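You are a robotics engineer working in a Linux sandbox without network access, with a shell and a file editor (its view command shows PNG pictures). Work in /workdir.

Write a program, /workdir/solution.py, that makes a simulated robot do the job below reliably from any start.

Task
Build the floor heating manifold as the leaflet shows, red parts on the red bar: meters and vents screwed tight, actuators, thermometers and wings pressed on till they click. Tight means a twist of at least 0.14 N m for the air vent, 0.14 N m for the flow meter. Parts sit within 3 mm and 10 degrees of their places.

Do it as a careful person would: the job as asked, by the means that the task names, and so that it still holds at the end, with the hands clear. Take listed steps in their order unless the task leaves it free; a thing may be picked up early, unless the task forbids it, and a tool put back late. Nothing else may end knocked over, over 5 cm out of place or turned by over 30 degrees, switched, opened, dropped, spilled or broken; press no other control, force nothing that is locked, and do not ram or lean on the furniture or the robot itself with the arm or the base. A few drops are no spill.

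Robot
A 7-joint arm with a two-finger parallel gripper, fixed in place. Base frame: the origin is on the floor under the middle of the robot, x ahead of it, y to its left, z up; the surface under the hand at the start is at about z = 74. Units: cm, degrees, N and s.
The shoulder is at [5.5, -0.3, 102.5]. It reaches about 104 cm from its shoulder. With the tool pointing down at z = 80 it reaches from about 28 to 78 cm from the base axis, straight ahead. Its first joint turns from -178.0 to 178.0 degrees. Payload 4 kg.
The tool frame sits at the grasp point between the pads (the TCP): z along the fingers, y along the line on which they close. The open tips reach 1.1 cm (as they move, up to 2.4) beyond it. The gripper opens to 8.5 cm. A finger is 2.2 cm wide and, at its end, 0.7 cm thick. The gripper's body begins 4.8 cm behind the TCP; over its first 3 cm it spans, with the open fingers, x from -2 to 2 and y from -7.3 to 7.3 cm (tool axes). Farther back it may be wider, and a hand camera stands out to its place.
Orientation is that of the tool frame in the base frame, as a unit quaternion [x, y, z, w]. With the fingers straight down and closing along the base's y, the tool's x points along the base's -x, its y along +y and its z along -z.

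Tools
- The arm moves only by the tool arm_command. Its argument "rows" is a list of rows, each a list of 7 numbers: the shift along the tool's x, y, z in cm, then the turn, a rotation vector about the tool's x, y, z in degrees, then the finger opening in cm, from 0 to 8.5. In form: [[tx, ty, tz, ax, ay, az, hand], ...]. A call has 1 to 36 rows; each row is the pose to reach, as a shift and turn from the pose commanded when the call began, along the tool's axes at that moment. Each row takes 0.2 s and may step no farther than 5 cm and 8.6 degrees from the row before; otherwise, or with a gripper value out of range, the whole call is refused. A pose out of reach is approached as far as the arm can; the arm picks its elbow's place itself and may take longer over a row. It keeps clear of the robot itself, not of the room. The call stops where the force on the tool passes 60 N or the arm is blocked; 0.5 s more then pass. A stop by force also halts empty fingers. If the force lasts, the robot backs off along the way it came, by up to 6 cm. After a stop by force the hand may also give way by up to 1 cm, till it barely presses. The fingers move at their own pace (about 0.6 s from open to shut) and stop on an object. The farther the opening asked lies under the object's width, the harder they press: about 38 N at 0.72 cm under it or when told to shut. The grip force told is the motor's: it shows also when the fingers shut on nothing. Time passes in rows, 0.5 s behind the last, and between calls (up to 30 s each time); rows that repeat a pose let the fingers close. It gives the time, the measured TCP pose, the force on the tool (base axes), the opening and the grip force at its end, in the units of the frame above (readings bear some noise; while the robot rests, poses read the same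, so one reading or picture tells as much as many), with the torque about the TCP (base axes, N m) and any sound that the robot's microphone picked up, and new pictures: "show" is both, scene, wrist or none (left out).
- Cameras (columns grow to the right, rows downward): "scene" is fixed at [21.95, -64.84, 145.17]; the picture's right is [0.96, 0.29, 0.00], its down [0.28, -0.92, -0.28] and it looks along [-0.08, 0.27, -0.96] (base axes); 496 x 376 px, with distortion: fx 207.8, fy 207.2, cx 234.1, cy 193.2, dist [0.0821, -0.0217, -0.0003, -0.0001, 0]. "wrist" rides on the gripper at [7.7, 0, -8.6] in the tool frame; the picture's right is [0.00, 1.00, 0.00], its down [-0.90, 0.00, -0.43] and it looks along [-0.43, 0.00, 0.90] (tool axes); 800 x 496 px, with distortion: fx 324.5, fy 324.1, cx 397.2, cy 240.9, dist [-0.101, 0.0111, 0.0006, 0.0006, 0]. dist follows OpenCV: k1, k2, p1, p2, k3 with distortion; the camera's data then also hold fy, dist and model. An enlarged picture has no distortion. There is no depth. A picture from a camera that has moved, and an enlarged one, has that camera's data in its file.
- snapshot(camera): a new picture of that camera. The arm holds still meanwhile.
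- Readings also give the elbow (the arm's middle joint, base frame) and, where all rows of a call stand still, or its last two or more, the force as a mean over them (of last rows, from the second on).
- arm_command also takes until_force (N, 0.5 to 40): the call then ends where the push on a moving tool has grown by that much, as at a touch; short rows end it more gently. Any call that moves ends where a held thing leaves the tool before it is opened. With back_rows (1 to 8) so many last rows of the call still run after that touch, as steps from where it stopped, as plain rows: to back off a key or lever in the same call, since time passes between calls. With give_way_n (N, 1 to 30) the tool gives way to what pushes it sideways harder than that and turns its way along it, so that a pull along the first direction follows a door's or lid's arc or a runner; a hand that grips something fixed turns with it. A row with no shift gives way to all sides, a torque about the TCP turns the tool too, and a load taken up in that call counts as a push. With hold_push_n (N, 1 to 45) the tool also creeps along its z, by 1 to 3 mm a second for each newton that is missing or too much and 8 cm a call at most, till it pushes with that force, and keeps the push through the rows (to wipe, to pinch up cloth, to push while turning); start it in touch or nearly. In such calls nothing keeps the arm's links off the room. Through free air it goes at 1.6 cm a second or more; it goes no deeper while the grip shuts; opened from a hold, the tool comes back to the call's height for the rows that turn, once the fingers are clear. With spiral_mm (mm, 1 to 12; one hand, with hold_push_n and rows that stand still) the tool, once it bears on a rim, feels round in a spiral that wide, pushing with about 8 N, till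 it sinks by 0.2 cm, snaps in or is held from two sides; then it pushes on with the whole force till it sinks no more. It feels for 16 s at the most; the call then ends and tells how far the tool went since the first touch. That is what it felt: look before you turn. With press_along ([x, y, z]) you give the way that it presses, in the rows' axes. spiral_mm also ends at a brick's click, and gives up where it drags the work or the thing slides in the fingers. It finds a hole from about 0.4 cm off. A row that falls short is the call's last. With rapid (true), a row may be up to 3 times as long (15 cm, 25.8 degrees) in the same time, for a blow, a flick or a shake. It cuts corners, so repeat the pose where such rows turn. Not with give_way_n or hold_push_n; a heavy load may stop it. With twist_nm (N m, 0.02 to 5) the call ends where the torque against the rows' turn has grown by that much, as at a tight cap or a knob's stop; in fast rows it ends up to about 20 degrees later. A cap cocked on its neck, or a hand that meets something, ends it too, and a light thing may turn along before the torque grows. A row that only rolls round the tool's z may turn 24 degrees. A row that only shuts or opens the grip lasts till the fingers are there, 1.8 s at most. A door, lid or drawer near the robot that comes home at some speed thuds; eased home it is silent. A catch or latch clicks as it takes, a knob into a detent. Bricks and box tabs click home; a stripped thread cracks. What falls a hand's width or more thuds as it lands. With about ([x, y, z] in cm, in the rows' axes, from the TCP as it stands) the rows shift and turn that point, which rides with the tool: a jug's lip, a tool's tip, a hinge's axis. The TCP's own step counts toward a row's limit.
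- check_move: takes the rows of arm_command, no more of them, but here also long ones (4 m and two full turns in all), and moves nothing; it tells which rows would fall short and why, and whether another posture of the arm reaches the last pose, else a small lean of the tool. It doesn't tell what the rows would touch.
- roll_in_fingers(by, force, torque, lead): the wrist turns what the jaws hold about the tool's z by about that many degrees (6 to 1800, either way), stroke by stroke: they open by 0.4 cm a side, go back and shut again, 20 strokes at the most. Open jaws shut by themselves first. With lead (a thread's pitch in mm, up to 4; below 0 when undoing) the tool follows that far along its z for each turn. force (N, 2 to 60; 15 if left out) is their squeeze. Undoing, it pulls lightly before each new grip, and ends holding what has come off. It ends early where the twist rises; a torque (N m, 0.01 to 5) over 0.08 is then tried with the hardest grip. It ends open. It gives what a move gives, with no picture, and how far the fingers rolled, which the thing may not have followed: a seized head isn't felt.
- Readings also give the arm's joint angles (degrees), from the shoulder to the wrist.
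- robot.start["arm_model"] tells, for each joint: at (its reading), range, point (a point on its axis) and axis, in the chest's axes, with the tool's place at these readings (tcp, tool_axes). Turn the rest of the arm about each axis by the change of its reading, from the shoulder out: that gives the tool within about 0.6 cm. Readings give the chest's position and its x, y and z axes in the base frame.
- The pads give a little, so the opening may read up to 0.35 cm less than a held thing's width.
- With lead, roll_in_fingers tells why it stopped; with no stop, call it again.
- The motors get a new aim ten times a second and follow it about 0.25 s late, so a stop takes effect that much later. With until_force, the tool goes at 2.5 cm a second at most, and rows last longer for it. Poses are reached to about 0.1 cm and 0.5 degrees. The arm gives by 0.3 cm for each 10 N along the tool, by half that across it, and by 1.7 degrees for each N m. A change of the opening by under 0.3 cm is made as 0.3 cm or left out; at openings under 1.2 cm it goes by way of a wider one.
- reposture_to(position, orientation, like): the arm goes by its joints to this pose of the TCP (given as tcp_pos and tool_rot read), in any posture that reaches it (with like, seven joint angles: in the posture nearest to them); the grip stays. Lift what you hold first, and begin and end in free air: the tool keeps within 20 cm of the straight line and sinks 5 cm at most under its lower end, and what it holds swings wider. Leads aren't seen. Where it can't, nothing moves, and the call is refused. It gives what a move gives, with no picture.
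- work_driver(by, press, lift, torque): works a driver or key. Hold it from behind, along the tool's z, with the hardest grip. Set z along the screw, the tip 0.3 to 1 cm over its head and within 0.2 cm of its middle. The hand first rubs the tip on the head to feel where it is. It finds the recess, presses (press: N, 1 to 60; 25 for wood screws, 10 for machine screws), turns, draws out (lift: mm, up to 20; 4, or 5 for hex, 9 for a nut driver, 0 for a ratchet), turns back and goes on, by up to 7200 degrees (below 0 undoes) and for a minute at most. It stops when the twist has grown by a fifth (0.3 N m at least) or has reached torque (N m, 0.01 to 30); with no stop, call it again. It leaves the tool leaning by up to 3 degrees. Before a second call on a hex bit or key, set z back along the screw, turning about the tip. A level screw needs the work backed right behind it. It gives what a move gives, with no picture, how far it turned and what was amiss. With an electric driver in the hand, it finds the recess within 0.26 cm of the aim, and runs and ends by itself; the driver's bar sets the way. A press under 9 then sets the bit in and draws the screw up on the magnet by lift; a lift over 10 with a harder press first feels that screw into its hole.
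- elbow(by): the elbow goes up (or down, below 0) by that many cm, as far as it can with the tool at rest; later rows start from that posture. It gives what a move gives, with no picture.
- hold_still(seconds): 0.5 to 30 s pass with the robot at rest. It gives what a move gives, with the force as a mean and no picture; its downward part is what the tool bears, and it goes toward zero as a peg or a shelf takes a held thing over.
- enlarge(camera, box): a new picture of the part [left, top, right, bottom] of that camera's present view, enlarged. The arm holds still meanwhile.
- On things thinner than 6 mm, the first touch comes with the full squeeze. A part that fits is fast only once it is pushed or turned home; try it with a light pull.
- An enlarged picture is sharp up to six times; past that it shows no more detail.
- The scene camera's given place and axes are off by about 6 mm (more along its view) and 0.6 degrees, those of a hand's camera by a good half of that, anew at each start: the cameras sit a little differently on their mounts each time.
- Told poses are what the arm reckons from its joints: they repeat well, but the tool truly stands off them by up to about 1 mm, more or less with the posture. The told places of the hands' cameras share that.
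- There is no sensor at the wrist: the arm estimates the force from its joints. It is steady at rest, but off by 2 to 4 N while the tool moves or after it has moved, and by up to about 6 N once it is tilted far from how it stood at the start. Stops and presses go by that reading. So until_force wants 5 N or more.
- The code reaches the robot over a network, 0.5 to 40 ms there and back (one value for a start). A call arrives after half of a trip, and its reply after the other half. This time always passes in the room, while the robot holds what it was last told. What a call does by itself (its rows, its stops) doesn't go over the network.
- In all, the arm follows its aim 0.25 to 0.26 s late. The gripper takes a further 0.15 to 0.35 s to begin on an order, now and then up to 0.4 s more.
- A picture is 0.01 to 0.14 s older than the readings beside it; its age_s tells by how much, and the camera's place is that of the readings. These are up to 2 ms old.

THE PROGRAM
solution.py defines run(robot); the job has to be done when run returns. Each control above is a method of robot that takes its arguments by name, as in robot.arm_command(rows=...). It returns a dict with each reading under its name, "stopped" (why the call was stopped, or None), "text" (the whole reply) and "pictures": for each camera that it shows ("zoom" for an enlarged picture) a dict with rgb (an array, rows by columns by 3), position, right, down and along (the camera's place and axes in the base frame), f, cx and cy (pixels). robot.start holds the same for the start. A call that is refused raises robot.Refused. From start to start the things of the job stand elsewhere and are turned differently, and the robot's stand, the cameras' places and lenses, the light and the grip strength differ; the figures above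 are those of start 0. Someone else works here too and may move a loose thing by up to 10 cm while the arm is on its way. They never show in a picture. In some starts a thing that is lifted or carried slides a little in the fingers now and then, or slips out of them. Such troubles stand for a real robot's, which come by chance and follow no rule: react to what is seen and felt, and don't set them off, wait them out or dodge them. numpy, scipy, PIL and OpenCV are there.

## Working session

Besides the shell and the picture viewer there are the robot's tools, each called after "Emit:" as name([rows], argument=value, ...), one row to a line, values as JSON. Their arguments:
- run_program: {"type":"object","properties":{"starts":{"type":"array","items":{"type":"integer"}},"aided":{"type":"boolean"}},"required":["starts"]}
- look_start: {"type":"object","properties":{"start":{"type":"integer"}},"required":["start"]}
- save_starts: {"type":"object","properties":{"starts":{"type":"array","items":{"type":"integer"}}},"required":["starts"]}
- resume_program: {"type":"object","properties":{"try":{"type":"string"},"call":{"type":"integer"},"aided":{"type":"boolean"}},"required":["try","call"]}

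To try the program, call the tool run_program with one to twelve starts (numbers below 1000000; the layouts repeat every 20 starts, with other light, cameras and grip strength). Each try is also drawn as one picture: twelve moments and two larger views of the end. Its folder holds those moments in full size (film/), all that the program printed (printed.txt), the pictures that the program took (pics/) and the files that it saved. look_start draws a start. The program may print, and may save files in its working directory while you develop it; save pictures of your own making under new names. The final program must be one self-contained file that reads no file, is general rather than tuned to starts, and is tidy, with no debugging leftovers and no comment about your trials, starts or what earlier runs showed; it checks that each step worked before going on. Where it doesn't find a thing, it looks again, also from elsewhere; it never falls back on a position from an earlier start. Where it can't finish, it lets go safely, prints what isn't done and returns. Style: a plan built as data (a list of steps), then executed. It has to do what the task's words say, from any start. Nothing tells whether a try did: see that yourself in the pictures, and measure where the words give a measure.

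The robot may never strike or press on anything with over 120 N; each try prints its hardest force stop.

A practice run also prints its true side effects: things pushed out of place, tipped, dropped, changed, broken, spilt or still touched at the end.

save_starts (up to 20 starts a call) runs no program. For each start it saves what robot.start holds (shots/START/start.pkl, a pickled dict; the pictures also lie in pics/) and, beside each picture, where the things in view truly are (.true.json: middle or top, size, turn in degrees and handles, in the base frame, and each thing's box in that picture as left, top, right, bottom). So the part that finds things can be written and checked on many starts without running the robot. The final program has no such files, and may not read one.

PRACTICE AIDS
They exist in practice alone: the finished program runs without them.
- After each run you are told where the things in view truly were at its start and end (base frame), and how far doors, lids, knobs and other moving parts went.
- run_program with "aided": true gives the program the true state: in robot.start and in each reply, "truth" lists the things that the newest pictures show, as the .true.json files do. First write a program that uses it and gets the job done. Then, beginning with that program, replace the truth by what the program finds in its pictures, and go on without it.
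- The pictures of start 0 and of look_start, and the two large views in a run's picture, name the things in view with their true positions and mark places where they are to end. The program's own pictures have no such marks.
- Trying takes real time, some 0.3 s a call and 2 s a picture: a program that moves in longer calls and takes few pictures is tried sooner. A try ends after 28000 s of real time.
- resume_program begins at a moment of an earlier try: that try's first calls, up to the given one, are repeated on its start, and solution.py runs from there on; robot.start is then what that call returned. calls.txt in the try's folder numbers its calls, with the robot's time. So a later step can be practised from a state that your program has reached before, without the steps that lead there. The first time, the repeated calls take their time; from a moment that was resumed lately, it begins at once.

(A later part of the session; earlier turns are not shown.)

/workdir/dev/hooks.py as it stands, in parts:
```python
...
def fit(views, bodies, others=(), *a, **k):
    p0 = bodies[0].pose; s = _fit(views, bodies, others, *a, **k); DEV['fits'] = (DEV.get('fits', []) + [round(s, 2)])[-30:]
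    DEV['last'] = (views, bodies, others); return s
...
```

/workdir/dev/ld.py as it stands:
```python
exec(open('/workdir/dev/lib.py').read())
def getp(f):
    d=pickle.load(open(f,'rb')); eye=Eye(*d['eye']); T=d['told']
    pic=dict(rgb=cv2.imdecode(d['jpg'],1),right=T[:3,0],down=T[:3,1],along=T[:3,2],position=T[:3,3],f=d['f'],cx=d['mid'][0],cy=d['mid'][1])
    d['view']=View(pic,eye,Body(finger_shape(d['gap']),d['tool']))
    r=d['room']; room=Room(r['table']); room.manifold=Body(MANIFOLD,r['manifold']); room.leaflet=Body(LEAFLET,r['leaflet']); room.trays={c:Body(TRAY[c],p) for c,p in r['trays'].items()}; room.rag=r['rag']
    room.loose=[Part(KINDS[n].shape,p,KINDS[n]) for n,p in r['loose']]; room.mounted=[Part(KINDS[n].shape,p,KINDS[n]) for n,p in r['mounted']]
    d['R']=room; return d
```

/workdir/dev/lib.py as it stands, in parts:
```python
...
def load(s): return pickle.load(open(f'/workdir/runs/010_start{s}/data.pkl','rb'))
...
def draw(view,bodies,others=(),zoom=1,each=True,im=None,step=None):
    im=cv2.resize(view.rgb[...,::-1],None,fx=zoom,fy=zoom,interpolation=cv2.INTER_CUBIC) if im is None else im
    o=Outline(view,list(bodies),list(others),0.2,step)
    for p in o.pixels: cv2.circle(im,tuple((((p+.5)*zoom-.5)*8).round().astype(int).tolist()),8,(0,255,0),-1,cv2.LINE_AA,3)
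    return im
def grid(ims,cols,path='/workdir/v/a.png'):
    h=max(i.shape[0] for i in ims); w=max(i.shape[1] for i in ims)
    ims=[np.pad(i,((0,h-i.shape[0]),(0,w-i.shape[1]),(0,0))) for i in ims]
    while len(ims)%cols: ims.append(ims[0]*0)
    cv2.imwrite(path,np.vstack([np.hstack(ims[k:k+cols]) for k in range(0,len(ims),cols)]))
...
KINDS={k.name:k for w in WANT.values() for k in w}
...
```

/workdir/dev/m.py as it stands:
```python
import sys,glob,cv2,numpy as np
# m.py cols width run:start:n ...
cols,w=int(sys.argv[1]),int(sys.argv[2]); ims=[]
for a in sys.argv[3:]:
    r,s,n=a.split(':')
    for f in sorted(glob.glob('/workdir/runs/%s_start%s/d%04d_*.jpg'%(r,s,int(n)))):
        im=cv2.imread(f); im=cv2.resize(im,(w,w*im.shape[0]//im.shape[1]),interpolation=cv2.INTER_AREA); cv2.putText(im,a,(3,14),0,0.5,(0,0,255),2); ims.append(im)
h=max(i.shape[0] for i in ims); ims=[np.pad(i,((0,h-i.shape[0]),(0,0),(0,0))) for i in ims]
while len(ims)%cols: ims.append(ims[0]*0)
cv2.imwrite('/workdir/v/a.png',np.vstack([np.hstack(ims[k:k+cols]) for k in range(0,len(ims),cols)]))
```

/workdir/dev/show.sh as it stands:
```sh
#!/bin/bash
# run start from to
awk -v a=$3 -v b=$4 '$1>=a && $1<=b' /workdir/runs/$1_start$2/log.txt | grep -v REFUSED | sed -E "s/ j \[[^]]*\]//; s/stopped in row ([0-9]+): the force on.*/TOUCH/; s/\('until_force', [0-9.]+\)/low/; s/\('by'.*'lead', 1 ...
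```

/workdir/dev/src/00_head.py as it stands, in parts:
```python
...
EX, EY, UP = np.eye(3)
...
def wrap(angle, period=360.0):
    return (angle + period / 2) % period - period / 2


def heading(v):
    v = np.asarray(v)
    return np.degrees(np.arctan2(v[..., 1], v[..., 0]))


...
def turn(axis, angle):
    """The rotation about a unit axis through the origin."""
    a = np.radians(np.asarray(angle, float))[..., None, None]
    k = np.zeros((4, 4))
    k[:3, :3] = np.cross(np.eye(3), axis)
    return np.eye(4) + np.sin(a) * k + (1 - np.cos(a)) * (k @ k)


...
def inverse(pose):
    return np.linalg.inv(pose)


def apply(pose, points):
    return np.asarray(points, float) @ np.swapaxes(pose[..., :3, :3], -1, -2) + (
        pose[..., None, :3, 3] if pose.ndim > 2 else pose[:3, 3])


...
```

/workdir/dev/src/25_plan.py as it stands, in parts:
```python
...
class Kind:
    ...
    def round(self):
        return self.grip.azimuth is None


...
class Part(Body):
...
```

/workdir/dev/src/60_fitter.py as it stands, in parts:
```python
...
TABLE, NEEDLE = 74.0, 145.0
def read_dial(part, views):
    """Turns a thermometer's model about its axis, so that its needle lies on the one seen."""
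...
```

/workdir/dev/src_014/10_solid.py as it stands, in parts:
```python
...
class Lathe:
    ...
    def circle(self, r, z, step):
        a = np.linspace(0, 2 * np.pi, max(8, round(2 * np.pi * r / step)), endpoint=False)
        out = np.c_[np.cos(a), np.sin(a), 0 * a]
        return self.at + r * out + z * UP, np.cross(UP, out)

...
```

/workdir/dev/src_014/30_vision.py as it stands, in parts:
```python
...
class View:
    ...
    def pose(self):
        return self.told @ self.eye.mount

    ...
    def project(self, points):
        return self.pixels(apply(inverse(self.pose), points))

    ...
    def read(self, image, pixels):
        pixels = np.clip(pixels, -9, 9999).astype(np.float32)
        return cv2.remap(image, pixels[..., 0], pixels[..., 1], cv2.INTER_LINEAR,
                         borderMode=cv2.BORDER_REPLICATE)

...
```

```bash
cd /workdir; grep -n "wing" runs/017_start19/log.txt | tail -8 | cut -c1-200; dev/show.sh 017 19 1010 1200 200 | tail -32
```

```text
984: 929 2191 PLAN red wing [58.67 -5.   75.55] tilt 101 -> [58.8 -4.9 74.6] tilt 0 cost 31.3 w 5.4 o 7.0 lean 65 -35
1003: 947 2227 PLAN red wing [58.83 -4.89 75.75] tilt 0 -> [ 37.61 -23.1   81.23] tilt 0 cost 1.2 w 1.8 o 3.4 lean 0 0
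1028: 971 2258 DONE red wing at -16 cm on the red bar
1029: 971 2258 STEP blue wing at -16 cm on the blue bar
1030: 971 2258 PLAN blue wing [  3.86 -60.18  75.49] tilt 101 -> [ -0.27 -57.42  75.8 ] tilt 101 cost 33.3 w 5.2 o 6.8 lean 0 0
1050: 990 2290 PLAN blue wing [ -1.53 -57.43  75.53] tilt 101 -> [ -1.4 -57.4  74.6] tilt 0 cost 34.3 w 5.4 o 7.0 lean -46 54
1069:1008 2326 PLAN blue wing [ -1.37 -57.4   75.75] tilt 0 -> [ 44.81 -30.07  81.23] tilt 0 cost 1.1 w 1.8 o 3.4 lean 0 0
1098:1038 2382 DONE blue wing at -16 cm on the blue bar
1010 2334 . repo [-1.33, -57.4, 89.53] F [-0.5, 1.6, 1.6] Tz 0.1 g 6.4
1011 2336 . arm_ [-1.39, -57.42, 83.42] F [-1.0, -0.4, 0.6] Tz 0.04 g 6.4
1012 2337 . arm_ [-1.38, -57.39, 83.39] F [-1.1, -0.3, 0.2] Tz 0.02 g 3.39
1013 2337 CONFIRM True [0.88] moved [0.01 -0.06 0.] err [-0.06 -0.06 0.05] tilt 0/0 yaw 82/82.0
1014 2337 . arm_ [-1.38, -57.4, 83.4] F [-1.2, 0.4, 1.4] Tz 0.09 g 3.39
1015 2341 . arm_ low [-1.41, -57.47, 77.42] F [0.7, 0.8, -0.4] Tz 0.08 g 3.39
1016 2343 . arm_ [-1.41, -57.46, 77.41] F [0.8, 0.8, -0.3] Tz 0.07 g 1.89
1017 2343 NOTE [0.92] moved [0. 0. 0.] [-0. -0. 0.] bias [0.07 0.03 -0.1] err [-0. -0.15 -0.05] tilt 0/0 yaw 82/82.0
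1018 2344 . arm_ [-1.34, -57.45, 79.4] F [1.7, -0.2, 0.7] Tz 0.0 g 1.89
1019 2345 . arm_ [-1.32, -57.44, 92.01] F [0.4, -0.1, 1.7] Tz 0.06 g 1.89
1020 2350 . repo [44.78, -30.03, 97.26] F [1.1, -0.7, 1.3] Tz -0.05 g 1.82
1021 2354 . arm_ low [44.79, -30.06, 89.04] F [-0.3, 0.2, 0.9] Tz 0.05 g 1.82
1022 2354 LOAD [0.2, 0.28, 0.22, 0.18, 0.26, 0.23, 0.35, 0.2, 0.19, 0.27, 0.21, 0.36] moved [0. 0. 0.] [-0. -0. 0.] bias [0.07 0.03 -0.1] err [0.09 0.04 -0.12] tilt 0/0 yaw -135/-147.0
1023 2354 MANIFOLD True [0.75, 0.75] moved [0.01 0.01 0.02] err [0.03 -0.01 0.03] tilt 0/0 yaw -135/-135.0
1024 2359 . arm_ low [44.82, -30.06, 87.02] F [1.1, 0.5, 1.3] Tz 0.08 g 1.82
1025 2363 . arm_ low [44.85, -30.06, 84.06] F [2.6, 2.3, 3.6] Tz 0.04 g 1.82
1026 2365 . arm_ ('hold_push_n', 33) [44.89, -30.01, 83.62] F [-5.5, 6.9, 30.6] Tz 0.12 g 1.82 heard: snap
1027 2366 . arm_ [44.89, -30.01, 83.62] F [-2.0, 4.2, 15.8] Tz 0.14 g 1.82
1028 2367 . arm_ [44.88, -30.0, 83.62] F [0.9, 0.0, 0.5] Tz 0.02 g 2.94
1029 2368 . arm_ [44.76, -30.16, 87.5] F [0.8, 0.7, 0.3] Tz 0.0 g 2.94
1030 2369 . arm_ [44.8, -30.01, 88.29] F [1.2, 0.7, -0.1] Tz 0.01 g 2.94
1031 2369 MANIFOLD True [0.76, 0.78] moved [-0.05 -0.01 -0.01] err [0.06 0.03 0.03] tilt 0/0 yaw -135/-135.0
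1032 2369 SEAT None 1 best 0.53 0.46 err [0.04 0.06 -0.02] tilt 0/0 yaw -135/-147.0
1033 2372 . repo [47.26, -28.26, 97.66] F [-0.4, -0.9, 4.1] Tz 0.17 g 2.94
1035 2377 . repo [40.13, -28.91, 97.2] F [2.4, 0.1, 2.5] Tz -0.19 g 2.94
1037 2382 . repo [36.75, -36.51, 93.99] F [0.8, 1.4, -0.8] Tz -0.05 g 2.94
1038 2382 SEAT (array([-0.02, 0.01, -0.07]), 0) 3 best 0.59 0.57 err [-0.03 0.01 -0.1] tilt 0/0 yaw -134/-147.0
1038 2382 DONE blue wing at -16 cm on the blue bar
1039 2384 . arm_ [36.71, -36.47, 100.02] F [1.1, 1.3, -0.1] Tz -0.13 g 2.94
1040 2386 . arm_ [36.72, -36.47, 100.03] F [1.0, 1.1, -0.2] Tz -0.1 g 5.06
1040 2386 END cpu 157 rss 294
```

```bash
cd /workdir; cat dev/t22.py; for f in runs/017_start*/log.txt; do awk -v f=${f:9:7} '/ PLAN /{k=$4" "$5} / NOTE /{n=$4} / LOAD /{ if (index($0,",")) print f,$1,k,n,$0 }' $f; done | sed -E 's/ +/ /g; s/bias \[[^]]*\]//' | cut -c1-250 | awk '{print}' | head -50; sed -n 1,60p dev/src/10_solid.py | head -5; grep -n "^def \|^class " dev/src/30_vision.py dev/src/35_search.py
```

```text
exec(open('/workdir/dev/ld.py').read())
class A: pass
def redo(fn,fl):
    a=getp(fn); b=getp(fl); k=KINDS[a['before'][0]]; arm=A(); sc=Scout(arm,a['R'],[])
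    arm.load=Part(k.shape,a['before'][1],k)
    for d,f in((a,sc.note_load),(b,sc.check_load)):
        arm.tool=d['tool']; arm.gap=d['gap']; arm.held=replace(arm.load,pose=arm.tool@arm.load.pose); arm.close_up=lambda *x:d['view']; sc.room=d['R']; t=time.time(); f(); print(sc.load_seen[0],untwist(arm.load.pose@inverse(a['before'][1])),time.time()-t)
    return draw(b['view'],[Body(k.shape,arm.tool@sc.load_seen[1])])
if __name__=='__main__': grid([redo('runs/016_start9/d0064_note.pkl','runs/016_start9/d0073_load.pkl')],1)
start1/ 50 flow meter [0.96] 50 137 LOAD [0.22, 0.49, 0.21, 0.47, 0.43, 0.25, 0.41, 0.21, 0.25, 0.4, 0.26, 0.37] moved [0. 0. 0.] [-0. -0. 0.]  err [ -0.8 -14.57 5.84] tilt 0/97 yaw -140/4.0
start1/ 290 flow meter [0.93] 290 797 LOAD [0.21, 0.1, 0.12, 0.11, 0.11, 0.07, 0.08, 0.05, 0.1, 0.1, 0.09, 0.12] moved [0. 0. 0.] [-0. -0. 0.]  err [ 0.04 0.05 -0.01] tilt 97/96 yaw 180/-174.0
start10 50 flow meter [0.84] 50 142 LOAD [0.24, 0.36, 0.27, 0.24, 0.33, 0.2, 0.33, 0.26, 0.16, 0.24, 0.15, 0.27] moved [0. 0. 0.] [ 0. 0. -0.]  err [ 0.15 -0.11 -0.03] tilt 97/97 yaw 45/-5.0
start12 680 actuator [ [0.91] 680 1753 LOAD [0.52, 0.23, 0.31, 0.43, 0.24, 0.43, 0.25, 0.22, 0.39, 0.23, 0.38, 0.25] moved [0. 0. 0.] [ 0. 0. -0.]  err [0.03 0.26 4.49] tilt 0/0 yaw 140/-128.0 RSS 319
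start17 263 flow meter [0.97] 263 759 LOAD [0.24, 0.5, 0.35, 0.35, 0.51, 0.24, 0.48, 0.28, 0.27, 0.35, 0.28, 0.45] moved [0. 0. 0.] [0. 0. 0.]  err [-0.03 -0.11 -0.13] tilt 0/1 yaw -60/3.0
start19 70 flow meter [0.97] 70 170 LOAD [0.24, 0.5, 0.25, 0.34, 0.43, 0.24, 0.46, 0.24, 0.34, 0.39, 0.26, 0.38] moved [0. 0. 0.] [ 0. 0. -0.]  err [-4.79 10.9 6.01] tilt 0/97 yaw -0/101.0
start19 86 flow meter [0.98] 86 199 LOAD [0.44, 0.29, 0.46, 0.35, 0.34, 0.38, 0.37, 0.42, 0.36, 0.32, 0.33, 0.34] moved [0.09 0.03 0.12] [ 0.05 -1.04 -0. ]  err [-30.08 -13.4 12.92] tilt 1/97 yaw -45/139.0
start19 179 flow meter [0.99] 179 486 LOAD [0.47, 0.39, 0.54, 0.5, 0.46, 0.44, 0.42, 0.54, 0.5, 0.45, 0.45, 0.35] moved [0. 0. 0.] [-0. -0. 0.]  err [0.05 0.02 0.01] tilt 0/0 yaw -150/75.0
start19 235 flow meter [0.98] 235 590 LOAD [0.41, 0.42, 0.37, 0.34, 0.27, 0.32, 0.38, 0.3, 0.32, 0.28, 0.3, 0.3] moved [0. 0. 0.] [ 0. -0. 0.]  err [0.05 0.07 0. ] tilt 0/0 yaw -135/-25.0
start19 327 flow meter [0.93] 327 877 LOAD [0.26, 0.18, 0.19, 0.25, 0.2, 0.26, 0.2, 0.19, 0.18, 0.23, 0.25, 0.15] moved [0. 0. 0.] [-0. 0. -0.]  err [-0.09 -0.78 2.09] tilt 98/53 yaw 155/32.0
start19 368 flow meter [0.99] 368 960 LOAD [0.34, 0.29, 0.43, 0.28, 0.35, 0.26, 0.27, 0.4, 0.36, 0.3, 0.28, 0.24] moved [0.12 0.02 0.02] [0.18 0.24 0. ]  err [-0.08 -0.03 -0.02] tilt 0/0 yaw -120/107.0
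start19 588 air vent [0.99] 588 1410 LOAD [0.27, 0.3, 0.37, 0.29, 0.39, 0.33, 0.28, 0.36, 0.28, 0.42, 0.34, 0.39] moved [ 0.03 -0. 0.42] [-0.08 -0.52 -0. ]  err [-0.01 -0.09 -0.01] tilt 1/0 yaw 90/89.0
start19 647 air vent [0.95] 647 1621 LOAD [0.11, 0.19, 0.16, 0.1, 0.19, 0.13, 0.14, 0.2, 0.07, 0.27, 0.13, 0.2] moved [0. 0. 0.] [ 0. 0. -0.]  err [ 0.18 -2.15 0.87] tilt 0/6 yaw -160/-145.0
start19 1022 blue wing [0.92] 1022 2354 LOAD [0.2, 0.28, 0.22, 0.18, 0.26, 0.23, 0.35, 0.2, 0.19, 0.27, 0.21, 0.36] moved [0. 0. 0.] [-0. -0. 0.]  err [ 0.09 0.04 -0.12] tilt 0/0 yaw -135/-147.0
start4/ 182 flow meter [0.94] 182 491 LOAD [0.59, 0.32, 0.56, 0.5, 0.38, 0.52, 0.4, 0.59, 0.45, 0.34, 0.47, 0.29] moved [0.02 0.02 0.23] [-0.08 -0.71 0. ]  err [ 0.07 -0.01 -0.01] tilt 0/0 yaw 152/-73.0
start4/ 997 blue wing [0.9] 997 2329 LOAD [0.06, 0.06, 0.08, 0.09, 0.06, 0.07, 0.21, 0.16, 0.1, 0.16, 0.13, 0.2] moved [0. 0. 0.] [ 0. -0. 0.]  err [-0.12 0.09 -0.11] tilt 101/97 yaw -95/-91.0
start5/ 806 blue wing [0.96] 806 1920 LOAD [0.19, 0.21, 0.14, 0.17, 0.15, 0.12, 0.21, 0.12, 0.1, 0.12, 0.13, 0.14] moved [ 0.14 0.05 -0.02] [-0.05 1.71 0.33]  err [-0.04 -0. 0.15] tilt 100/100 yaw -47/-46.0
start5/ 843 blue wing [0.84] 843 1997 LOAD [0.43, 0.19, 0.33, 0.31, 0.29, 0.3, 0.24, 0.27, 0.29, 0.2, 0.27, 0.21] moved [ 0.12 -0.02 0. ] [ 0.09 0.3 -0.26]  err [-0. 0.05 -0.04] tilt 0/0 yaw -89/-89.0
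start7/ 52 flow meter [0.82] 52 151 LOAD [0.28, 0.48, 0.49, 0.5, 0.39, 0.48, 0.42, 0.25, 0.33, 0.41, 0.33, 0.41] moved [0. 0. 0.] [-0. -0. 0.]  err [-0.02 -0.02 0.05] tilt 0/1 yaw -40/32.0
start7/ 166 flow meter [0.93] 166 476 LOAD [0.25, 0.44, 0.25, 0.17, 0.29, 0.21, 0.3, 0.18, 0.17, 0.3, 0.2, 0.29] moved [0.06 0.05 0.14] [ 0.21 -0.69 0.45]  err [-10.1 -8.46 5.84] tilt 1/97 yaw -20/173.0
start7/ 243 flow meter [0.88] 243 737 LOAD [0.2, 0.28, 0.2, 0.23, 0.18, 0.18, 0.2, 0.22, 0.19, 0.19, 0.2, 0.18] moved [ 0.11 -0.02 0.02] [-0.04 -0.64 -0.24]  err [-0.1 0.07 -0.03] tilt 97/97 yaw 141/-7.0
start7/ 661 actuator [ [0.48] 661 1750 LOAD [0.03, 0.06, 0.02, 0.02, 0.05, 0.02, 0.07, 0.04, 0.03, 0.05, 0.02, 0.08] moved [-0.4 0.08 -0.09] [ 0.11 -16.94 1.52]  err [-0.1 0.02 0.17] tilt 90/90 yaw 94/94.0
start8/ 416 locking ring [0.87] 416 1078 LOAD [0.24, 0.28, 0.26, 0.25, 0.3, 0.27, 0.33, 0.27, 0.27, 0.31, 0.21, 0.32] moved [ 0.11 -0.03 0. ] [ 0.19 -1.08 0.01]  err [ 0.07 -0.04 -0.08] tilt 1/0 yaw -94/-117.0
# ---------------------------------------------------------------------------------------------
# Solid models
# ---------------------------------------------------------------------------------------------

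WOOD, RED, BLUE, BRASS, WHITE, GLASS, DARK, STEEL, UNSEEN = range(9)
dev/src/30_vision.py:5:def ramp(x, zero, one):
dev/src/30_vision.py:9:def tones(rgb):
dev/src/30_vision.py:15:def table_tint(views):
dev/src/30_vision.py:24:def camera_pose(picture):
dev/src/30_vision.py:29:class View:
dev/src/30_vision.py:111:class Eye:
dev/src/30_vision.py:117:class Outline:
dev/src/30_vision.py:190:def match(outlines, move, spread, prior=None):
dev/src/30_vision.py:229:def fit(views, bodies, others=(), spread=FREE, reaches=(0.4, 0.15), axes=np.eye(3), step=None):
dev/src/30_vision.py:250:def support(views, votes, shape, poses, step):
dev/src/30_vision.py:270:def settle(views, votes, body, spread, step, table=None, rounds=8):
dev/src/30_vision.py:289:def votes_without(views, bodies, margin=0.2):
dev/src/30_vision.py:294:def calibrate(views, manifold, table, doubt):
dev/src/35_search.py:1:def disc(radius):
dev/src/35_search.py:5:def ground_grid(centre, half, step, height):
dev/src/35_search.py:11:def ground_map(views, images, grid):
dev/src/35_search.py:21:def coloured_places(views, votes, colour, grid, least=-40):
dev/src/35_search.py:27:def scan(views, votes, shape, attitudes, places, step, keep, apart):
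dev/src/35_search.py:47:def rate_upright(views, votes, body, others, step):
dev/src/35_search.py:55:def best_rated(ratings, least):
dev/src/35_search.py:60:def find_manifold(views, table):
dev/src/35_search.py:72:def find_leaflet(views, manifold):
dev/src/35_search.py:85:def find_rag(views, others, table):
dev/src/35_search.py:98:def edge_map(views, others, grid):
dev/src/35_search.py:114:def tray_lines(colour):
dev/src/35_search.py:128:def find_tray(views, colour, others, centre, half, table):
dev/src/35_search.py:164:def rest_ups(kind, top=EY):
dev/src/35_search.py:175:def nearest_rest(part):
dev/src/35_search.py:181:def foot(body):
dev/src/35_search.py:185:def rested(part, up, floor):
dev/src/35_search.py:193:def let_down(part, others, table):
dev/src/35_search.py:202:def resting_attitudes(kind):
dev/src/35_search.py:209:def guess_parts(views, votes, kind, count, grid, table, least):
dev/src/35_search.py:221:def find_parts(views, wanted, others, centre, half, table):
dev/src/35_search.py:246:def rate_part(views, votes, guess, others, table):
```

```bash
cd /workdir; sed -n 25,292p dev/src/30_vision.py
```

```text
    axes = np.array([picture["right"], picture["down"], picture["along"]]).T
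    return make_pose(Rotation.from_matrix(axes).as_matrix(), picture["position"])


class View:
    """An enlarged picture with its camera; `eye` holds the corrections that all views share."""

    def __init__(self, picture, eye, fingers):
        self.rgb, self.told, self.eye, self.fingers = picture["rgb"], camera_pose(picture), eye, fingers
        self.focal, self.middle = picture["f"], np.array([picture["cx"], picture["cy"]])
        self.size = np.array(self.rgb.shape[1::-1])

    @property
    def pose(self):
        return self.told @ self.eye.mount

    @property
    def origin(self):
        return self.pose[:3, 3]

    def pixels(self, seen):
        """Pixel places of points given in the camera's frame."""
        return self.middle + self.focal * seen[..., :2] / np.maximum(seen[..., 2:], 1e-3)

    def project(self, points):
        return self.pixels(apply(inverse(self.pose), points))

    def rays(self, pixels):
        flat = (pixels - self.middle) / self.focal
        return unit(np.c_[flat, np.ones(len(flat))] @ self.pose[:3, :3].T)

    def within(self, pixels, border=2):
        return ((pixels >= border) & (pixels <= self.size - 1 - border)).all(-1)

    def shows(self, point, border):
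        """Whether a point lies well inside the picture, and not behind the fingers."""
        hidden = cast([self.fingers], self.origin, unit(point - self.origin)[None])[2][0] == 0
        return self.within(self.project(point), border) and not hidden

    def read(self, image, pixels):
        pixels = np.clip(pixels, -9, 9999).astype(np.float32)
        return cv2.remap(image, pixels[..., 0], pixels[..., 1], cv2.INTER_LINEAR,
                         borderMode=cv2.BORDER_REPLICATE)

    def balanced(self):
        u, v, light = tones(self.rgb)
        return u - self.eye.tint[0], v - self.eye.tint[1], light - np.percentile(light[::4, ::4], 65)

    @cached_property
    def votes(self):
        """For each colour and pixel: from -100 (surely not) to 100 (surely that colour)."""
        u, v, light = self.balanced()
        red = np.minimum(ramp(u - v, 0.3, 0.6), ramp(v, 0.1, 0.0))
        blue = ramp(-u - v, 0.6, 0.95)
        brass = np.minimum(ramp(v - 1.2 * u, 0.06, 0.22), ramp(v, 0.02, 0.16))
        dark = np.minimum(ramp(light, -0.5, -0.9), 1 - np.maximum(np.maximum(red, blue), brass))
        grey = np.minimum(ramp(v, -0.06, -0.16), 1 - blue)
        white = np.minimum(np.minimum(ramp(v, -0.08, -0.2), 1 - np.maximum(red, blue)), 1 - dark)
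        wood = 1 - np.max([red, blue, brass, dark, grey], 0)
        glare = np.minimum(ramp(light, -0.15, 0.05), np.maximum(white, ramp(v - u, 0.06, 0.16)))
        burnt = ramp(cv2.blur(self.rgb[..., :2].min(-1), (3, 3)).astype(np.float32), 232, 244)
        brass = np.max([brass, 0.56 * glare, 0.51 * burnt], 0)
        shares = [wood, red, blue, brass, white, np.maximum(grey, 0.6 * dark), np.maximum(dark, 0.4 * grey),
                  0.42 + 0.14 * grey]
        votes = np.zeros((UNSEEN + 1, *u.shape), np.int8)
        votes[:UNSEEN, 1:-1, 1:-1] = 200 * np.array(shares)[:, 1:-1, 1:-1] - 100
        votes[:, self.covered([self.fingers], 0.15)] = 0
        return votes

    def covered(self, bodies, margin=0.0):
        """The pixels that these bodies cover, their wooden pieces left out."""
        mask = np.zeros(self.rgb.shape[:2], np.uint8)
        for body in bodies:
            into_view = inverse(self.pose) @ body.pose
            for piece, points in zip(body.shape.pieces, body.shape.hulls):
                seen = apply(into_view, points)
                seen = seen[seen[:, 2] > 2]
                if len(seen) > 2 and piece.colour != WOOD:
                    rim = cv2.convexHull(np.clip(self.pixels(seen), -9000, 9000).round().astype(np.int32))
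                    cv2.fillConvexPoly(mask, rim, 1)
                    width = 2 * margin * self.focal / np.median(seen[:, 2])
                    cv2.polylines(mask, [rim], True, 1, int(np.clip(width, 1, 99)))
        return mask > 0


@dataclass
class Eye:
    """What is learnt about the hand camera: its true seat on the hand and the light's tint."""
    mount: np.ndarray
    tint: tuple = (0.16, 0.28)


class Outline:
    """The visible colour borders of some bodies in a view, and the picture's edges near them."""
    SAMPLES = 49

    def __init__(self, view, bodies, others, reach, step=None):
        self.view = view
        scene = [*bodies, *others, view.fingers]
        points, tangents = [], []
        for body in bodies:
            eye = apply(inverse(body.pose), view.origin)
            for piece in body.shape.pieces:
                for line, along in piece.lines(eye, step or body.shape.grain):
                    points.append(apply(body.pose, line))
                    tangents.append(along @ body.pose[:3, :3].T)
        points, tangents = np.vstack(points), np.vstack(tangents)
        pixels = view.project(points)
        shown = view.within(pixels, 5)
        points, tangents, pixels = points[shown], tangents[shown], pixels[shown]
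        depth = np.linalg.norm(points - view.origin, axis=1)
        run = view.project(points + 0.01 * tangents) - pixels
        normals = unit(run) @ [[0, 1], [-1, 0]]
        scale = view.focal / depth
        aside = 0.05 * scale[:, None] * normals
        far, colour, _ = cast(scene, view.origin,
                              view.rays(np.vstack([pixels, pixels - aside, pixels + aside])))
        far, (_, before, after) = far[:len(points)], colour.reshape(3, -1)
        keep = ((far > depth - 0.08) & (before != after) & (np.maximum(before, after) < UNSEEN)
                & (np.linalg.norm(run, axis=1) > 0.003 * scale))
        self.points, self.pixels, self.normals = points[keep], pixels[keep], normals[keep]
        self.scale, self.colours = scale[keep], (before[keep], after[keep])
        span = max(reach * np.median(self.scale), 4.0) if keep.any() else 4.0
        self.offsets = np.linspace(-span, span, self.SAMPLES)
        self.strength = self.edge_strength() if keep.any() else np.zeros((0, self.SAMPLES))

    def edge_strength(self):
        """Along each normal: how sharply the colour changes, the more if in the expected way."""
        view, pitch = self.view, self.offsets[1] - self.offsets[0]
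        line = self.pixels[:, None] + self.offsets[:, None] * self.normals[:, None]
        along = 1.2 * self.normals[:, None, ::-1] * [1, -1]
        image = view.rgb.astype(np.float32)
        colour = sum(view.read(image, line + k * along) for k in (-1, 0, 1)) / 3
        blur = max(0.8 / pitch, 0.7)
        change = np.linalg.norm(gaussian_filter1d(colour, blur, 1, order=1, mode="nearest"), axis=2)
        change *= max(1.3 / pitch, 1.0) / (np.median(colour, (1, 2))[:, None] + 40)

        def votes(colours, side):
            at = line + side * max(2.0, pitch) * self.normals[:, None]
            x, y = np.moveaxis(np.clip(at.round(), 0, view.size - 1).astype(int), -1, 0)
            return view.votes[colours[:, None], y, x] / 200

        before, after = self.colours
        expected = np.maximum(votes(before, -1) - votes(before, 1), votes(after, 1) - votes(after, -1))
        return change * (0.3 + 0.7 * gaussian_filter1d(np.clip(expected, 0, 1), 2 * blur, 1))

    def misses(self, motion, mount):
        """How far, in pixels along the normals, the moved borders lie from where they were."""
        seen = apply(inverse(self.view.pose @ mount) @ motion, self.points)
        return ((self.view.pixels(seen) - self.pixels) * self.normals).sum(1)

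    def edges(self, expected, width):
        """The best edge near each expected offset, and its weight."""
        rows = np.arange(len(expected))
        peaks = np.zeros_like(self.strength)
        middle = self.strength[:, 1:-1]
        peaks[:, 1:-1] = middle * ((middle >= self.strength[:, :-2]) & (middle > self.strength[:, 2:]))
        peaks = peaks / (peaks + 0.12) * np.exp(-0.5 * ((self.offsets - expected[:, None]) / width) ** 2)
        best = np.clip(peaks.argmax(1), 1, self.SAMPLES - 2)
        a, b, c = (self.strength[rows, best + k] for k in (-1, 0, 1))
        between = np.clip(0.5 * (a - c) / (a - 2 * b + c - 1e-9), -0.5, 0.5)
        weight = ramp(b, 0.008, 0.05) * (peaks[rows, best] > 0)
        return self.offsets[best] + between * (self.offsets[1] - self.offsets[0]), weight


def match(outlines, move, spread, prior=None):
    """The parameters for which `move` (a motion and a camera shift) lays outlines on their edges.

    Returns them with the share of the outline that has found an edge.
    """
    spread = np.asarray(spread, float)
    prior = np.zeros(len(spread)) if prior is None else prior
    outlines = [outline for outline in outlines if len(outline.points)]
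    if not outlines:
        return prior, 0.0

    def misses(x):
        return np.concatenate([outline.misses(*move(x)) for outline in outlines])

    x = np.zeros(len(spread))
    slope = np.array([misses(1e-3 * row) for row in np.eye(len(x))]).T / 1e-3
    scale = np.concatenate([outline.scale for outline in outlines])
    span = np.concatenate([np.full(len(outline.points), outline.offsets[-1]) for outline in outlines])
    ends = np.cumsum([len(outline.points) for outline in outlines])[:-1]
    noise = np.hypot(0.5, 0.012 * scale)
    for share in (0.7, 0.5, 0.35, 0.25, 0.18, 0.12, 0.12):
        now, width = misses(x), np.maximum(share * span, 2 * noise)
        found = [outline.edges(part, wide[:, None])
                 for outline, part, wide in zip(outlines, np.split(now, ends), np.split(width, ends))]
        wanted, sure = (np.concatenate(column) for column in zip(*found))
        step = np.zeros(len(x))
        for _ in range(3):
            left = wanted - now - slope @ step
            weight = 0.2 * sure / noise ** 2 / (1 + (left / (0.5 * width)) ** 2) ** 2
            step = np.linalg.solve(slope.T @ (slope * weight[:, None]) + np.diag(spread ** -2),
                                   slope.T @ (weight * (wanted - now)) + (prior - x) / spread ** 2)
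        x += step
    return x, float(np.mean((sure > 0.3) & (np.abs(left) < 2.5 * noise)))


FREE = np.array([1.0, 1.0, 1.0, 15.0, 15.0, 15.0])
LEVEL = np.array([1.0, 1.0, 0.01, 0.01, 0.01, 5.0])


def fit(views, bodies, others=(), spread=FREE, reaches=(0.4, 0.15), axes=np.eye(3), step=None):
    """Moves the bodies, as one, onto their edges; returns the share of outline that matched.

    `spread` tells how far they may be off: shifts along, and turns about, the given axes.
    """
    frame = make_pose(axes, bodies[0].centre)
    total, share = np.zeros(6), 0.0

    def move(x):
        return frame @ twist(total + x) @ inverse(frame @ twist(total)), np.eye(4)

    for reach in reaches:
        outlines = [Outline(view, bodies, others, reach, step) for view in views]
        x, share = match(outlines, move, spread, -total)
        motion = move(x)[0]
        total = total + x
        for body in bodies:
            body.pose = motion @ body.pose
    return share


def support(views, votes, shape, poses, step):
    """For like poses of a shape: the votes for its colours, and the most that there could be."""
    poses = poses.reshape(-1, 4, 4)
    got, most = np.zeros((2, len(poses)))
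    for view, ballot in zip(views, votes):
        into_view = (inverse(view.pose) @ poses).astype(np.float32)
        centres = into_view[:, :3, :3] @ shape.centre + into_view[:, :3, 3]
        toward = -unit((centres[:, None] @ into_view[:, :3, :3])[:, 0])
        points, colours, form = shape.sprite(toward.mean(0), step)
        x, y, z = np.moveaxis(into_view[:, :3, :3] @ points.T + into_view[:, :3, 3:], 1, 0)
        z = np.float32(view.focal) / np.maximum(z, 1)
        x = np.clip(x * z + np.float32(view.middle[0] + 0.5), 0, view.size[0] - 1).astype(np.int32)
        y = np.clip(y * z + np.float32(view.middle[1] + 0.5), 0, view.size[1] - 1).astype(np.int32)
        cast_votes = ballot[colours, y, x]
        area = np.sqrt((toward @ form * toward).sum(1)) * (view.focal / np.maximum(centres[:, 2], 1)) ** 2
        got += area * cast_votes.sum(1) / 100
        most += area * np.count_nonzero(cast_votes, axis=1)
    return got, most


def settle(views, votes, body, spread, step, table=None, rounds=8):
    """Moves a body to where its colours get the most votes; returns them and their share."""
    draws = np.random.default_rng(0).normal(size=(rounds, 80, 6))
    draws[:, 0] = 0
    scatter = np.diag(np.square(spread) + 1e-9)
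    for draw in draws:
        frame, x = shift(body.centre), draw @ np.linalg.cholesky(scatter).T
        poses = frame @ twist(x) @ inverse(frame) @ body.pose
        score, most = support(views, votes, body.shape, poses, step)
        if table is not None:
            foot = (poses[:, 2, :3] @ body.shape.hull.T).min(1) + poses[:, 2, 3] - table
            score = score - 0.3 * most * np.maximum(np.maximum(-foot, foot - 1.5), 0)
        best = x[np.argsort(-score)[:10]]
        body.pose = frame @ twist(best.mean(0)) @ inverse(frame) @ body.pose
        scatter = 0.35 * scatter + 0.65 * best.T @ best / len(best)
    score, most = support(views, votes, body.shape, body.pose, step)
    return score[0], score[0] / max(most[0], 1)


def votes_without(views, bodies, margin=0.2):
    """The views' votes, with none cast where these bodies show."""
    return [np.where(view.covered(bodies, margin), np.int8(0), view.votes) for view in views]
```

```bash
cd /workdir; dev/show.sh 017 19 638 668 190; dev/show.sh 017 12 674 690 170; python dev/m.py 3 530 017:19:643 017:19:647 017:19:1022 017:12:680 017:19:327 017:1:290 017:17:263 017:4:997 017:10:50
```

```text
 638 1606 . arm_ low [55.89, -10.71, 77.33] F [-0.4, 0.0, 1.6] Tz 0.08 g 4.8
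 639 1608 . arm_ [55.88, -10.71, 77.32] F [-0.4, 0.3, 1.9] Tz 0.06 g 3.14
 640 1608 NOTE [0.95] moved [0. 0. 0.] [0. 0. -0.] bias [0.1 -0.05 -0.06] err [-0.04 0.05 0.] tilt 90/90 yaw -138/-138.0
 641 1609 . arm_ [55.87, -10.63, 79.39] F [1.6, -0.6, 1.4] Tz -0.1 g 3.17
 642 1610 . arm_ [55.76, -10.65, 87.65] F [0.5, -1.6, 0.1] Tz -0.02 g 2.72
 643 1613 . repo [52.89, -20.4, 90.44] F [2.2, 0.0, 0.6] Tz -0.03 g 2.72
 644 1615 . repo [51.84, -15.6, 87.09] F [0.0, 1.4, -1.1] Tz 0.18 g 2.72
 645 1618 . repo [58.18, -10.93, 88.01] F [1.5, 2.2, -2.1] Tz 0.32 g 2.72
 646 1621 . arm_ low [58.12, -10.96, 82.05] F [1.7, 2.4, -2.4] Tz 0.3 g 2.72
 647 1621 LOAD [0.11, 0.19, 0.16, 0.1, 0.19, 0.13, 0.14, 0.2, 0.07, 0.27, 0.13, 0.2] moved [0. 0. 0.] [0. 0. -0.] bias [0.1 -0.05 -0.06] err [0.18 -2.15 0.87] tilt 0/6 yaw -160/-145.0
 648 1623 . arm_ low [58.11, -10.91, 81.46] F [1.3, 0.9, -2.1] Tz 0.23 g 2.72
 649 1626 . arm_ low [58.14, -10.89, 78.95] F [-0.4, 1.7, -1.9] Tz 0.14 g 2.72 TOUCH
 650 1627 . arm_ [58.14, -10.89, 78.94] F [-0.1, 2.0, -2.1] Tz 0.13 g 4.13
 651 1628 . arm_ [58.11, -10.89, 84.9] F [-0.1, 0.8, -2.8] Tz 0.06 g 4.13
 651 1628 PLAN air vent [58.1 -9.77 77.42] tilt 0 -> [25.85 -48.79 80.94] tilt 0 cost 1.1 w 3.2 o 4.8 lean 0 0
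 652 1629 . arm_ [58.12, -10.92, 87.66] F [-1.0, 2.0, -0.3] Tz 0.01 g 4.13
 653 1637 . repo [58.1, -9.79, 87.65] F [-0.1, 0.5, 0.1] Tz 0.14 g 4.13
 654 1638 . arm_ [58.08, -9.77, 85.54] F [-0.3, 0.9, 0.8] Tz 0.18 g 4.13
 655 1638 . arm_ [58.08, -9.77, 85.53] F [-0.2, 1.1, 0.7] Tz 0.18 g 4.8
 656 1638 CONFIRM True [0.06, 0.85] moved [-0.52 2.09 0.] err [-0.02 0.02 0.02] tilt 0/0 yaw -163/-145.0
 656 1638 PLAN air vent [57.58 -7.68 77.42] tilt 0 -> [25.85 -48.79 80.94] tilt 0 cost 1.1 w 3.2 o 4.8 lean 0 0
 657 1640 . repo [57.63, -7.64, 85.57] F [1.0, 2.5, 0.9] Tz 0.06 g 4.8
 658 1641 . arm_ [57.62, -7.64, 85.57] F [1.1, 2.3, 0.8] Tz 0.06 g 4.8
 659 1641 CONFIRM True [0.95] moved [0.02 -0.01 0.] err [-0.01 0.01 0.02] tilt 0/0 yaw -163/-145.0
 660 1644 . arm_ low [57.57, -7.68, 79.57] F [-0.8, 0.9, 2.3] Tz 0.0 g 4.8
 661 1646 . arm_ [57.57, -7.67, 79.57] F [-0.8, 1.1, 2.5] Tz 0.01 g 3.2
 662 1646 NOTE [0.99] moved [0. 0. 0.] [0. 0. -0.] bias [0.1 0.03 -0.14] err [-0.01 -0.01 -0.08] tilt 0/0 yaw -163/-145.0
 663 1647 . arm_ [57.61, -7.74, 81.53] F [1.0, 0.5, 0.0] Tz 0.05 g 3.2
 664 1648 . arm_ [57.55, -7.67, 90.24] F [-0.7, 1.3, -0.7] Tz 0.08 g 3.2
 665 1652 . repo [25.78, -48.79, 93.52] F [1.5, 1.0, 0.2] Tz 0.03 g 3.2
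 666 1653 . arm_ low [25.81, -48.76, 90.68] F [0.3, 1.6, -0.4] Tz 0.03 g 3.2
 667 1653 LOAD [0.98] moved [0. 0. 0.] [0. 0. -0.] bias [0.1 0.03 -0.14] err [-0. 0.01 -0.07] tilt 0/0 yaw 135/153.0
 668 1653 MANIFOLD True [0.83, 0.83] moved [-0.02 0.12 0.16] err [-0.08 -0.04 0.02] tilt 0/0 yaw -135/-135.0
 674 1747 . arm_ [61.63, -28.81, 82.07] F [3.7, -2.1, 1.9] Tz 0.19 g 2.08
 675 1749 . arm_ [61.64, -28.8, 84.36] F [4.3, -3.2, 1.1] Tz 0.18 g 2.08
 676 1750 . repo [61.68, -28.79, 84.43] F [5.5, -2.4, 0.0] Tz 0.3 g 2.08
 677 1751 . arm_ low [61.65, -28.79, 82.04] F [2.1, -2.3, 9.4] Tz 0.47 g 2.08
 678 1752 . arm_ low [61.65, -28.8, 82.04] F [0.8, -2.0, 17.8] Tz 0.42 g 2.08
 679 1753 . arm_ low [61.66, -28.8, 82.04] F [-1.1, -1.5, 24.8] Tz 0.63 g 2.08
 680 1753 LOAD [0.52, 0.23, 0.31, 0.43, 0.24, 0.43, 0.25, 0.22, 0.39, 0.23, 0.38, 0.25] moved [0. 0. 0.] [0. 0. -0.] bias [0.04 0.06 0.03] err [0.03 0.26 4.49] tilt 0/0 y
 681 1757 . arm_ low [61.69, -28.81, 82.06] F [3.1, -3.2, 4.3] Tz 0.36 g 2.08 TOUCH
 681 1757 TROUBLE in put_aside : a move was stopped: TOUCH
 682 1758 . arm_ low [61.67, -28.79, 82.08] F [3.4, -2.7, 4.1] Tz 0.22 g 2.08 TOUCH
 683 1759 . arm_ [61.66, -28.79, 82.06] F [4.0, -3.3, 2.7] Tz 0.29 g 4.97
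 684 1760 . arm_ [61.65, -28.72, 88.0] F [3.9, -1.9, -0.5] Tz 0.15 g 4.97
 685 1761 . arm_ [61.66, -28.72, 88.02] F [4.0, -2.0, -0.5] Tz 0.15 g 4.97
 686 1765 . repo [59.02, -18.41, 101.6] F [-0.3, -1.4, -1.6] Tz -0.06 g 4.97
 688 1769 . repo [47.14, -26.52, 98.85] F [4.0, 0.1, 0.1] Tz -0.04 g 4.97
 690 1773 . repo [56.99, -33.03, 102.04] F [1.3, 0.1, -0.7] Tz -0.05 g 4.97
```

View /workdir/v/a.png

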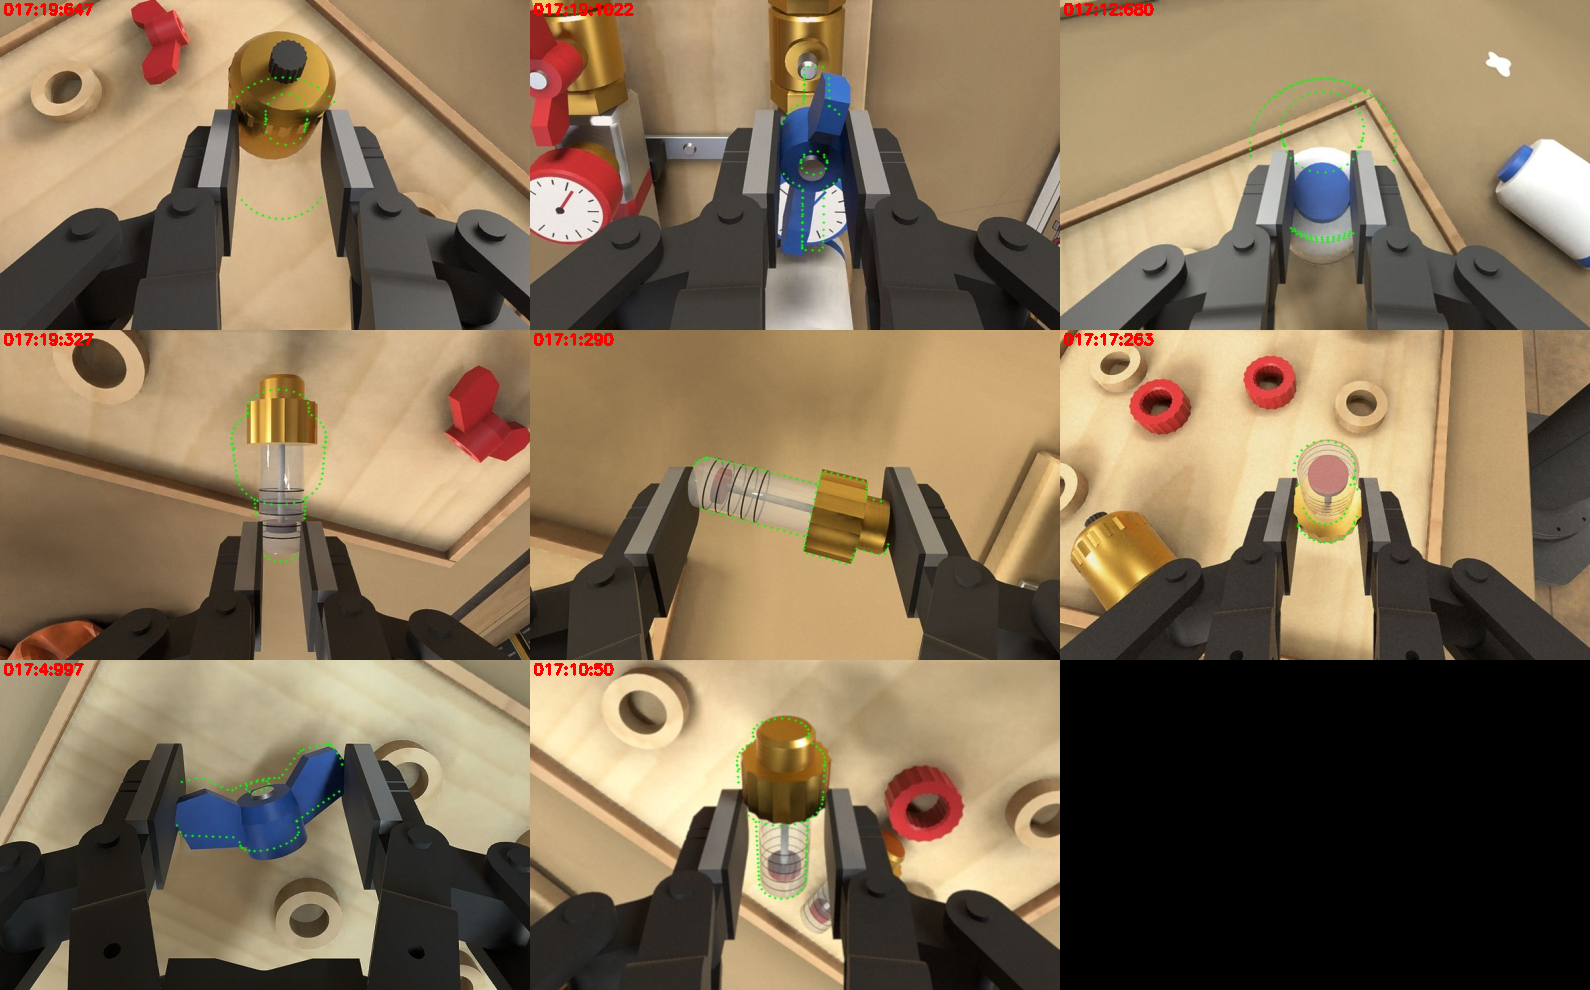

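```bash
cd /workdir; cat > dev/t31.py <<'E'
exec(open('/workdir/dev/ld.py').read())
ims=[];E={}
for f in sorted(glob.glob('runs/01[4-7]_start*/d*_[lcs]*.pkl')):
    if 'survey' in f: continue
    d=pickle.load(open(f,'rb'))
    tag=f.split('_')[-1][:-4]
    if tag=='seat' or not d.get('before') or 'thermo' not in d['before'][0]: continue
    d=getp(f); k=KINDS[d['before'][0]]; p=Part(k.shape,d['before'][1] if tag=='confirm' else d['tool']@d['before'][1],k)
    if p.tilt>8: continue
    T=[t for t in d['truth'] if 'thermo' in t['name']]
    if not T: continue
    t=min(T,key=lambda t:np.linalg.norm(t['centre']-p.centre))
    if np.linalg.norm(t['centre']-p.centre)>1: continue
    if tag=='confirm': fit([d['view']],[p],[],[.4,.4,.01,.05,.05,.01],(.4,.2,.1),step=.15)
    y0=heading(p.pose[:3,0]); read_dial(p,[d['view']]); y1=heading(p.pose[:3,0])
    print(f[5:],k.name[:4],'before %.1f after %.1f'%(wrap(y0-t['yaw']),wrap(y1-t['yaw'])), 'needle in tool %.0f'%heading((inverse(d['tool'])@p.pose@turn(UP,NEEDLE))[:3,0]))
    E.setdefault(tag,[]).append(wrap(y1-t['yaw']))
    if tag=='load': 
        im=draw(d['view'],[p]); 
        for q in d['view'].project(apply(p.pose@turn(UP,NEEDLE),np.linspace(0,1.2,7)[:,None]*EX+2.79*UP)): cv2.circle(im,tuple(q.round().astype(int).tolist()),2,(0,255,255),-1)
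        c=d['view'].project(apply(p.pose,2.79*UP)).astype(int); ims.append(im[max(c[1]-130,0):c[1]+130,c[0]-160:c[0]+160])
for k,v in E.items(): print(k,len(v),np.mean(v),np.std(v),np.abs(v).max())
grid(ims[:15],5)
E
python dev/t31.py | grep -v confirm.pkl
```

```text
014_start0/d0669_load.pkl red  before -1.6 after -0.6 needle in tool -106
014_start0/d0692_load.pkl blue before -0.1 after -7.1 needle in tool 56
014_start0/d0707_load.pkl blue before 0.1 after -8.9 needle in tool 34
014_start13/d0636_load.pkl red  before 1.1 after 2.1 needle in tool 14
014_start13/d0659_load.pkl blue before 4.2 after 4.2 needle in tool 24
014_start13/d0674_load.pkl blue before 2.3 after 1.3 needle in tool 56
014_start14/d0705_load.pkl red  before 0.3 after 1.3 needle in tool -6
014_start14/d0728_load.pkl blue before 2.2 after 5.2 needle in tool 22
014_start16/d0766_load.pkl red  before 2.7 after -4.3 needle in tool 2
014_start16/d0789_load.pkl blue before 5.5 after -5.5 needle in tool 26
014_start18/d1071_load.pkl red  before 1.7 after 6.7 needle in tool 40
014_start18/d1092_load.pkl blue before 1.6 after -1.4 needle in tool -152
014_start2/d0847_load.pkl red  before 2.3 after 9.3 needle in tool 68
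014_start2/d0870_load.pkl blue before 1.4 after 14.4 needle in tool 12
014_start6/d0775_load.pkl red  before 1.9 after -1.1 needle in tool -2
014_start6/d0798_load.pkl blue before 0.8 after -22.2 needle in tool -112
017_start1/d0875_load.pkl blue before 0.1 after -0.9 needle in tool -154
017_start10/d0714_load.pkl red  before 0.7 after 1.7 needle in tool -26
017_start10/d0730_load.pkl red  before 1.3 after 4.3 needle in tool 2
017_start10/d0774_load.pkl blue before 2.5 after 3.5 needle in tool 14
017_start11/d0699_load.pkl red  before 1.8 after 0.8 needle in tool 6
017_start11/d0723_load.pkl blue before 0.9 after 1.9 needle in tool -136
017_start12/d0906_load.pkl red  before 65.1 after 65.1 needle in tool -68
017_start12/d0925_load.pkl red  before 1.3 after -3.7 needle in tool 60
017_start12/d0949_load.pkl blue before 1.9 after 2.9 needle in tool -166
017_start15/d0855_load.pkl red  before -0.4 after -9.4 needle in tool -96
017_start15/d0880_load.pkl blue before 1.9 after -3.1 needle in tool 30
017_start17/d0780_load.pkl red  before -0.5 after 0.5 needle in tool -106
017_start17/d0803_load.pkl blue before 0.9 after 1.9 needle in tool -136
017_start19/d0867_load.pkl red  before 1.5 after -1.5 needle in tool -2
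017_start19/d0900_load.pkl blue before 2.0 after 5.0 needle in tool -138
017_start4/d0868_load.pkl red  before 0.6 after 7.6 needle in tool -12
017_start4/d0892_load.pkl blue before -4.7 after -5.7 needle in tool -63
017_start4/d0908_load.pkl blue before -5.9 after 9.1 needle in tool -140
017_start5/d0669_load.pkl red  before -0.3 after 6.7 needle in tool -112
017_start5/d0693_load.pkl blue before 2.2 after 9.2 needle in tool 18
017_start7/d0808_load.pkl red  before 1.2 after -5.8 needle in tool 82
017_start7/d0832_load.pkl blue before 2.2 after -6.8 needle in tool 54
017_start8/d0860_load.pkl red  before 0.8 after -4.2 needle in tool -20
017_start8/d0876_load.pkl red  before 2.1 after -0.9 needle in tool -2
017_start8/d0900_load.pkl blue before 3.3 after -3.7 needle in tool 52
confirm 41 1.7114929472860931 3.02952397401294 20.038939042367304
load 41 1.6564940073851062 11.891608389090544 65.10386226957166
```

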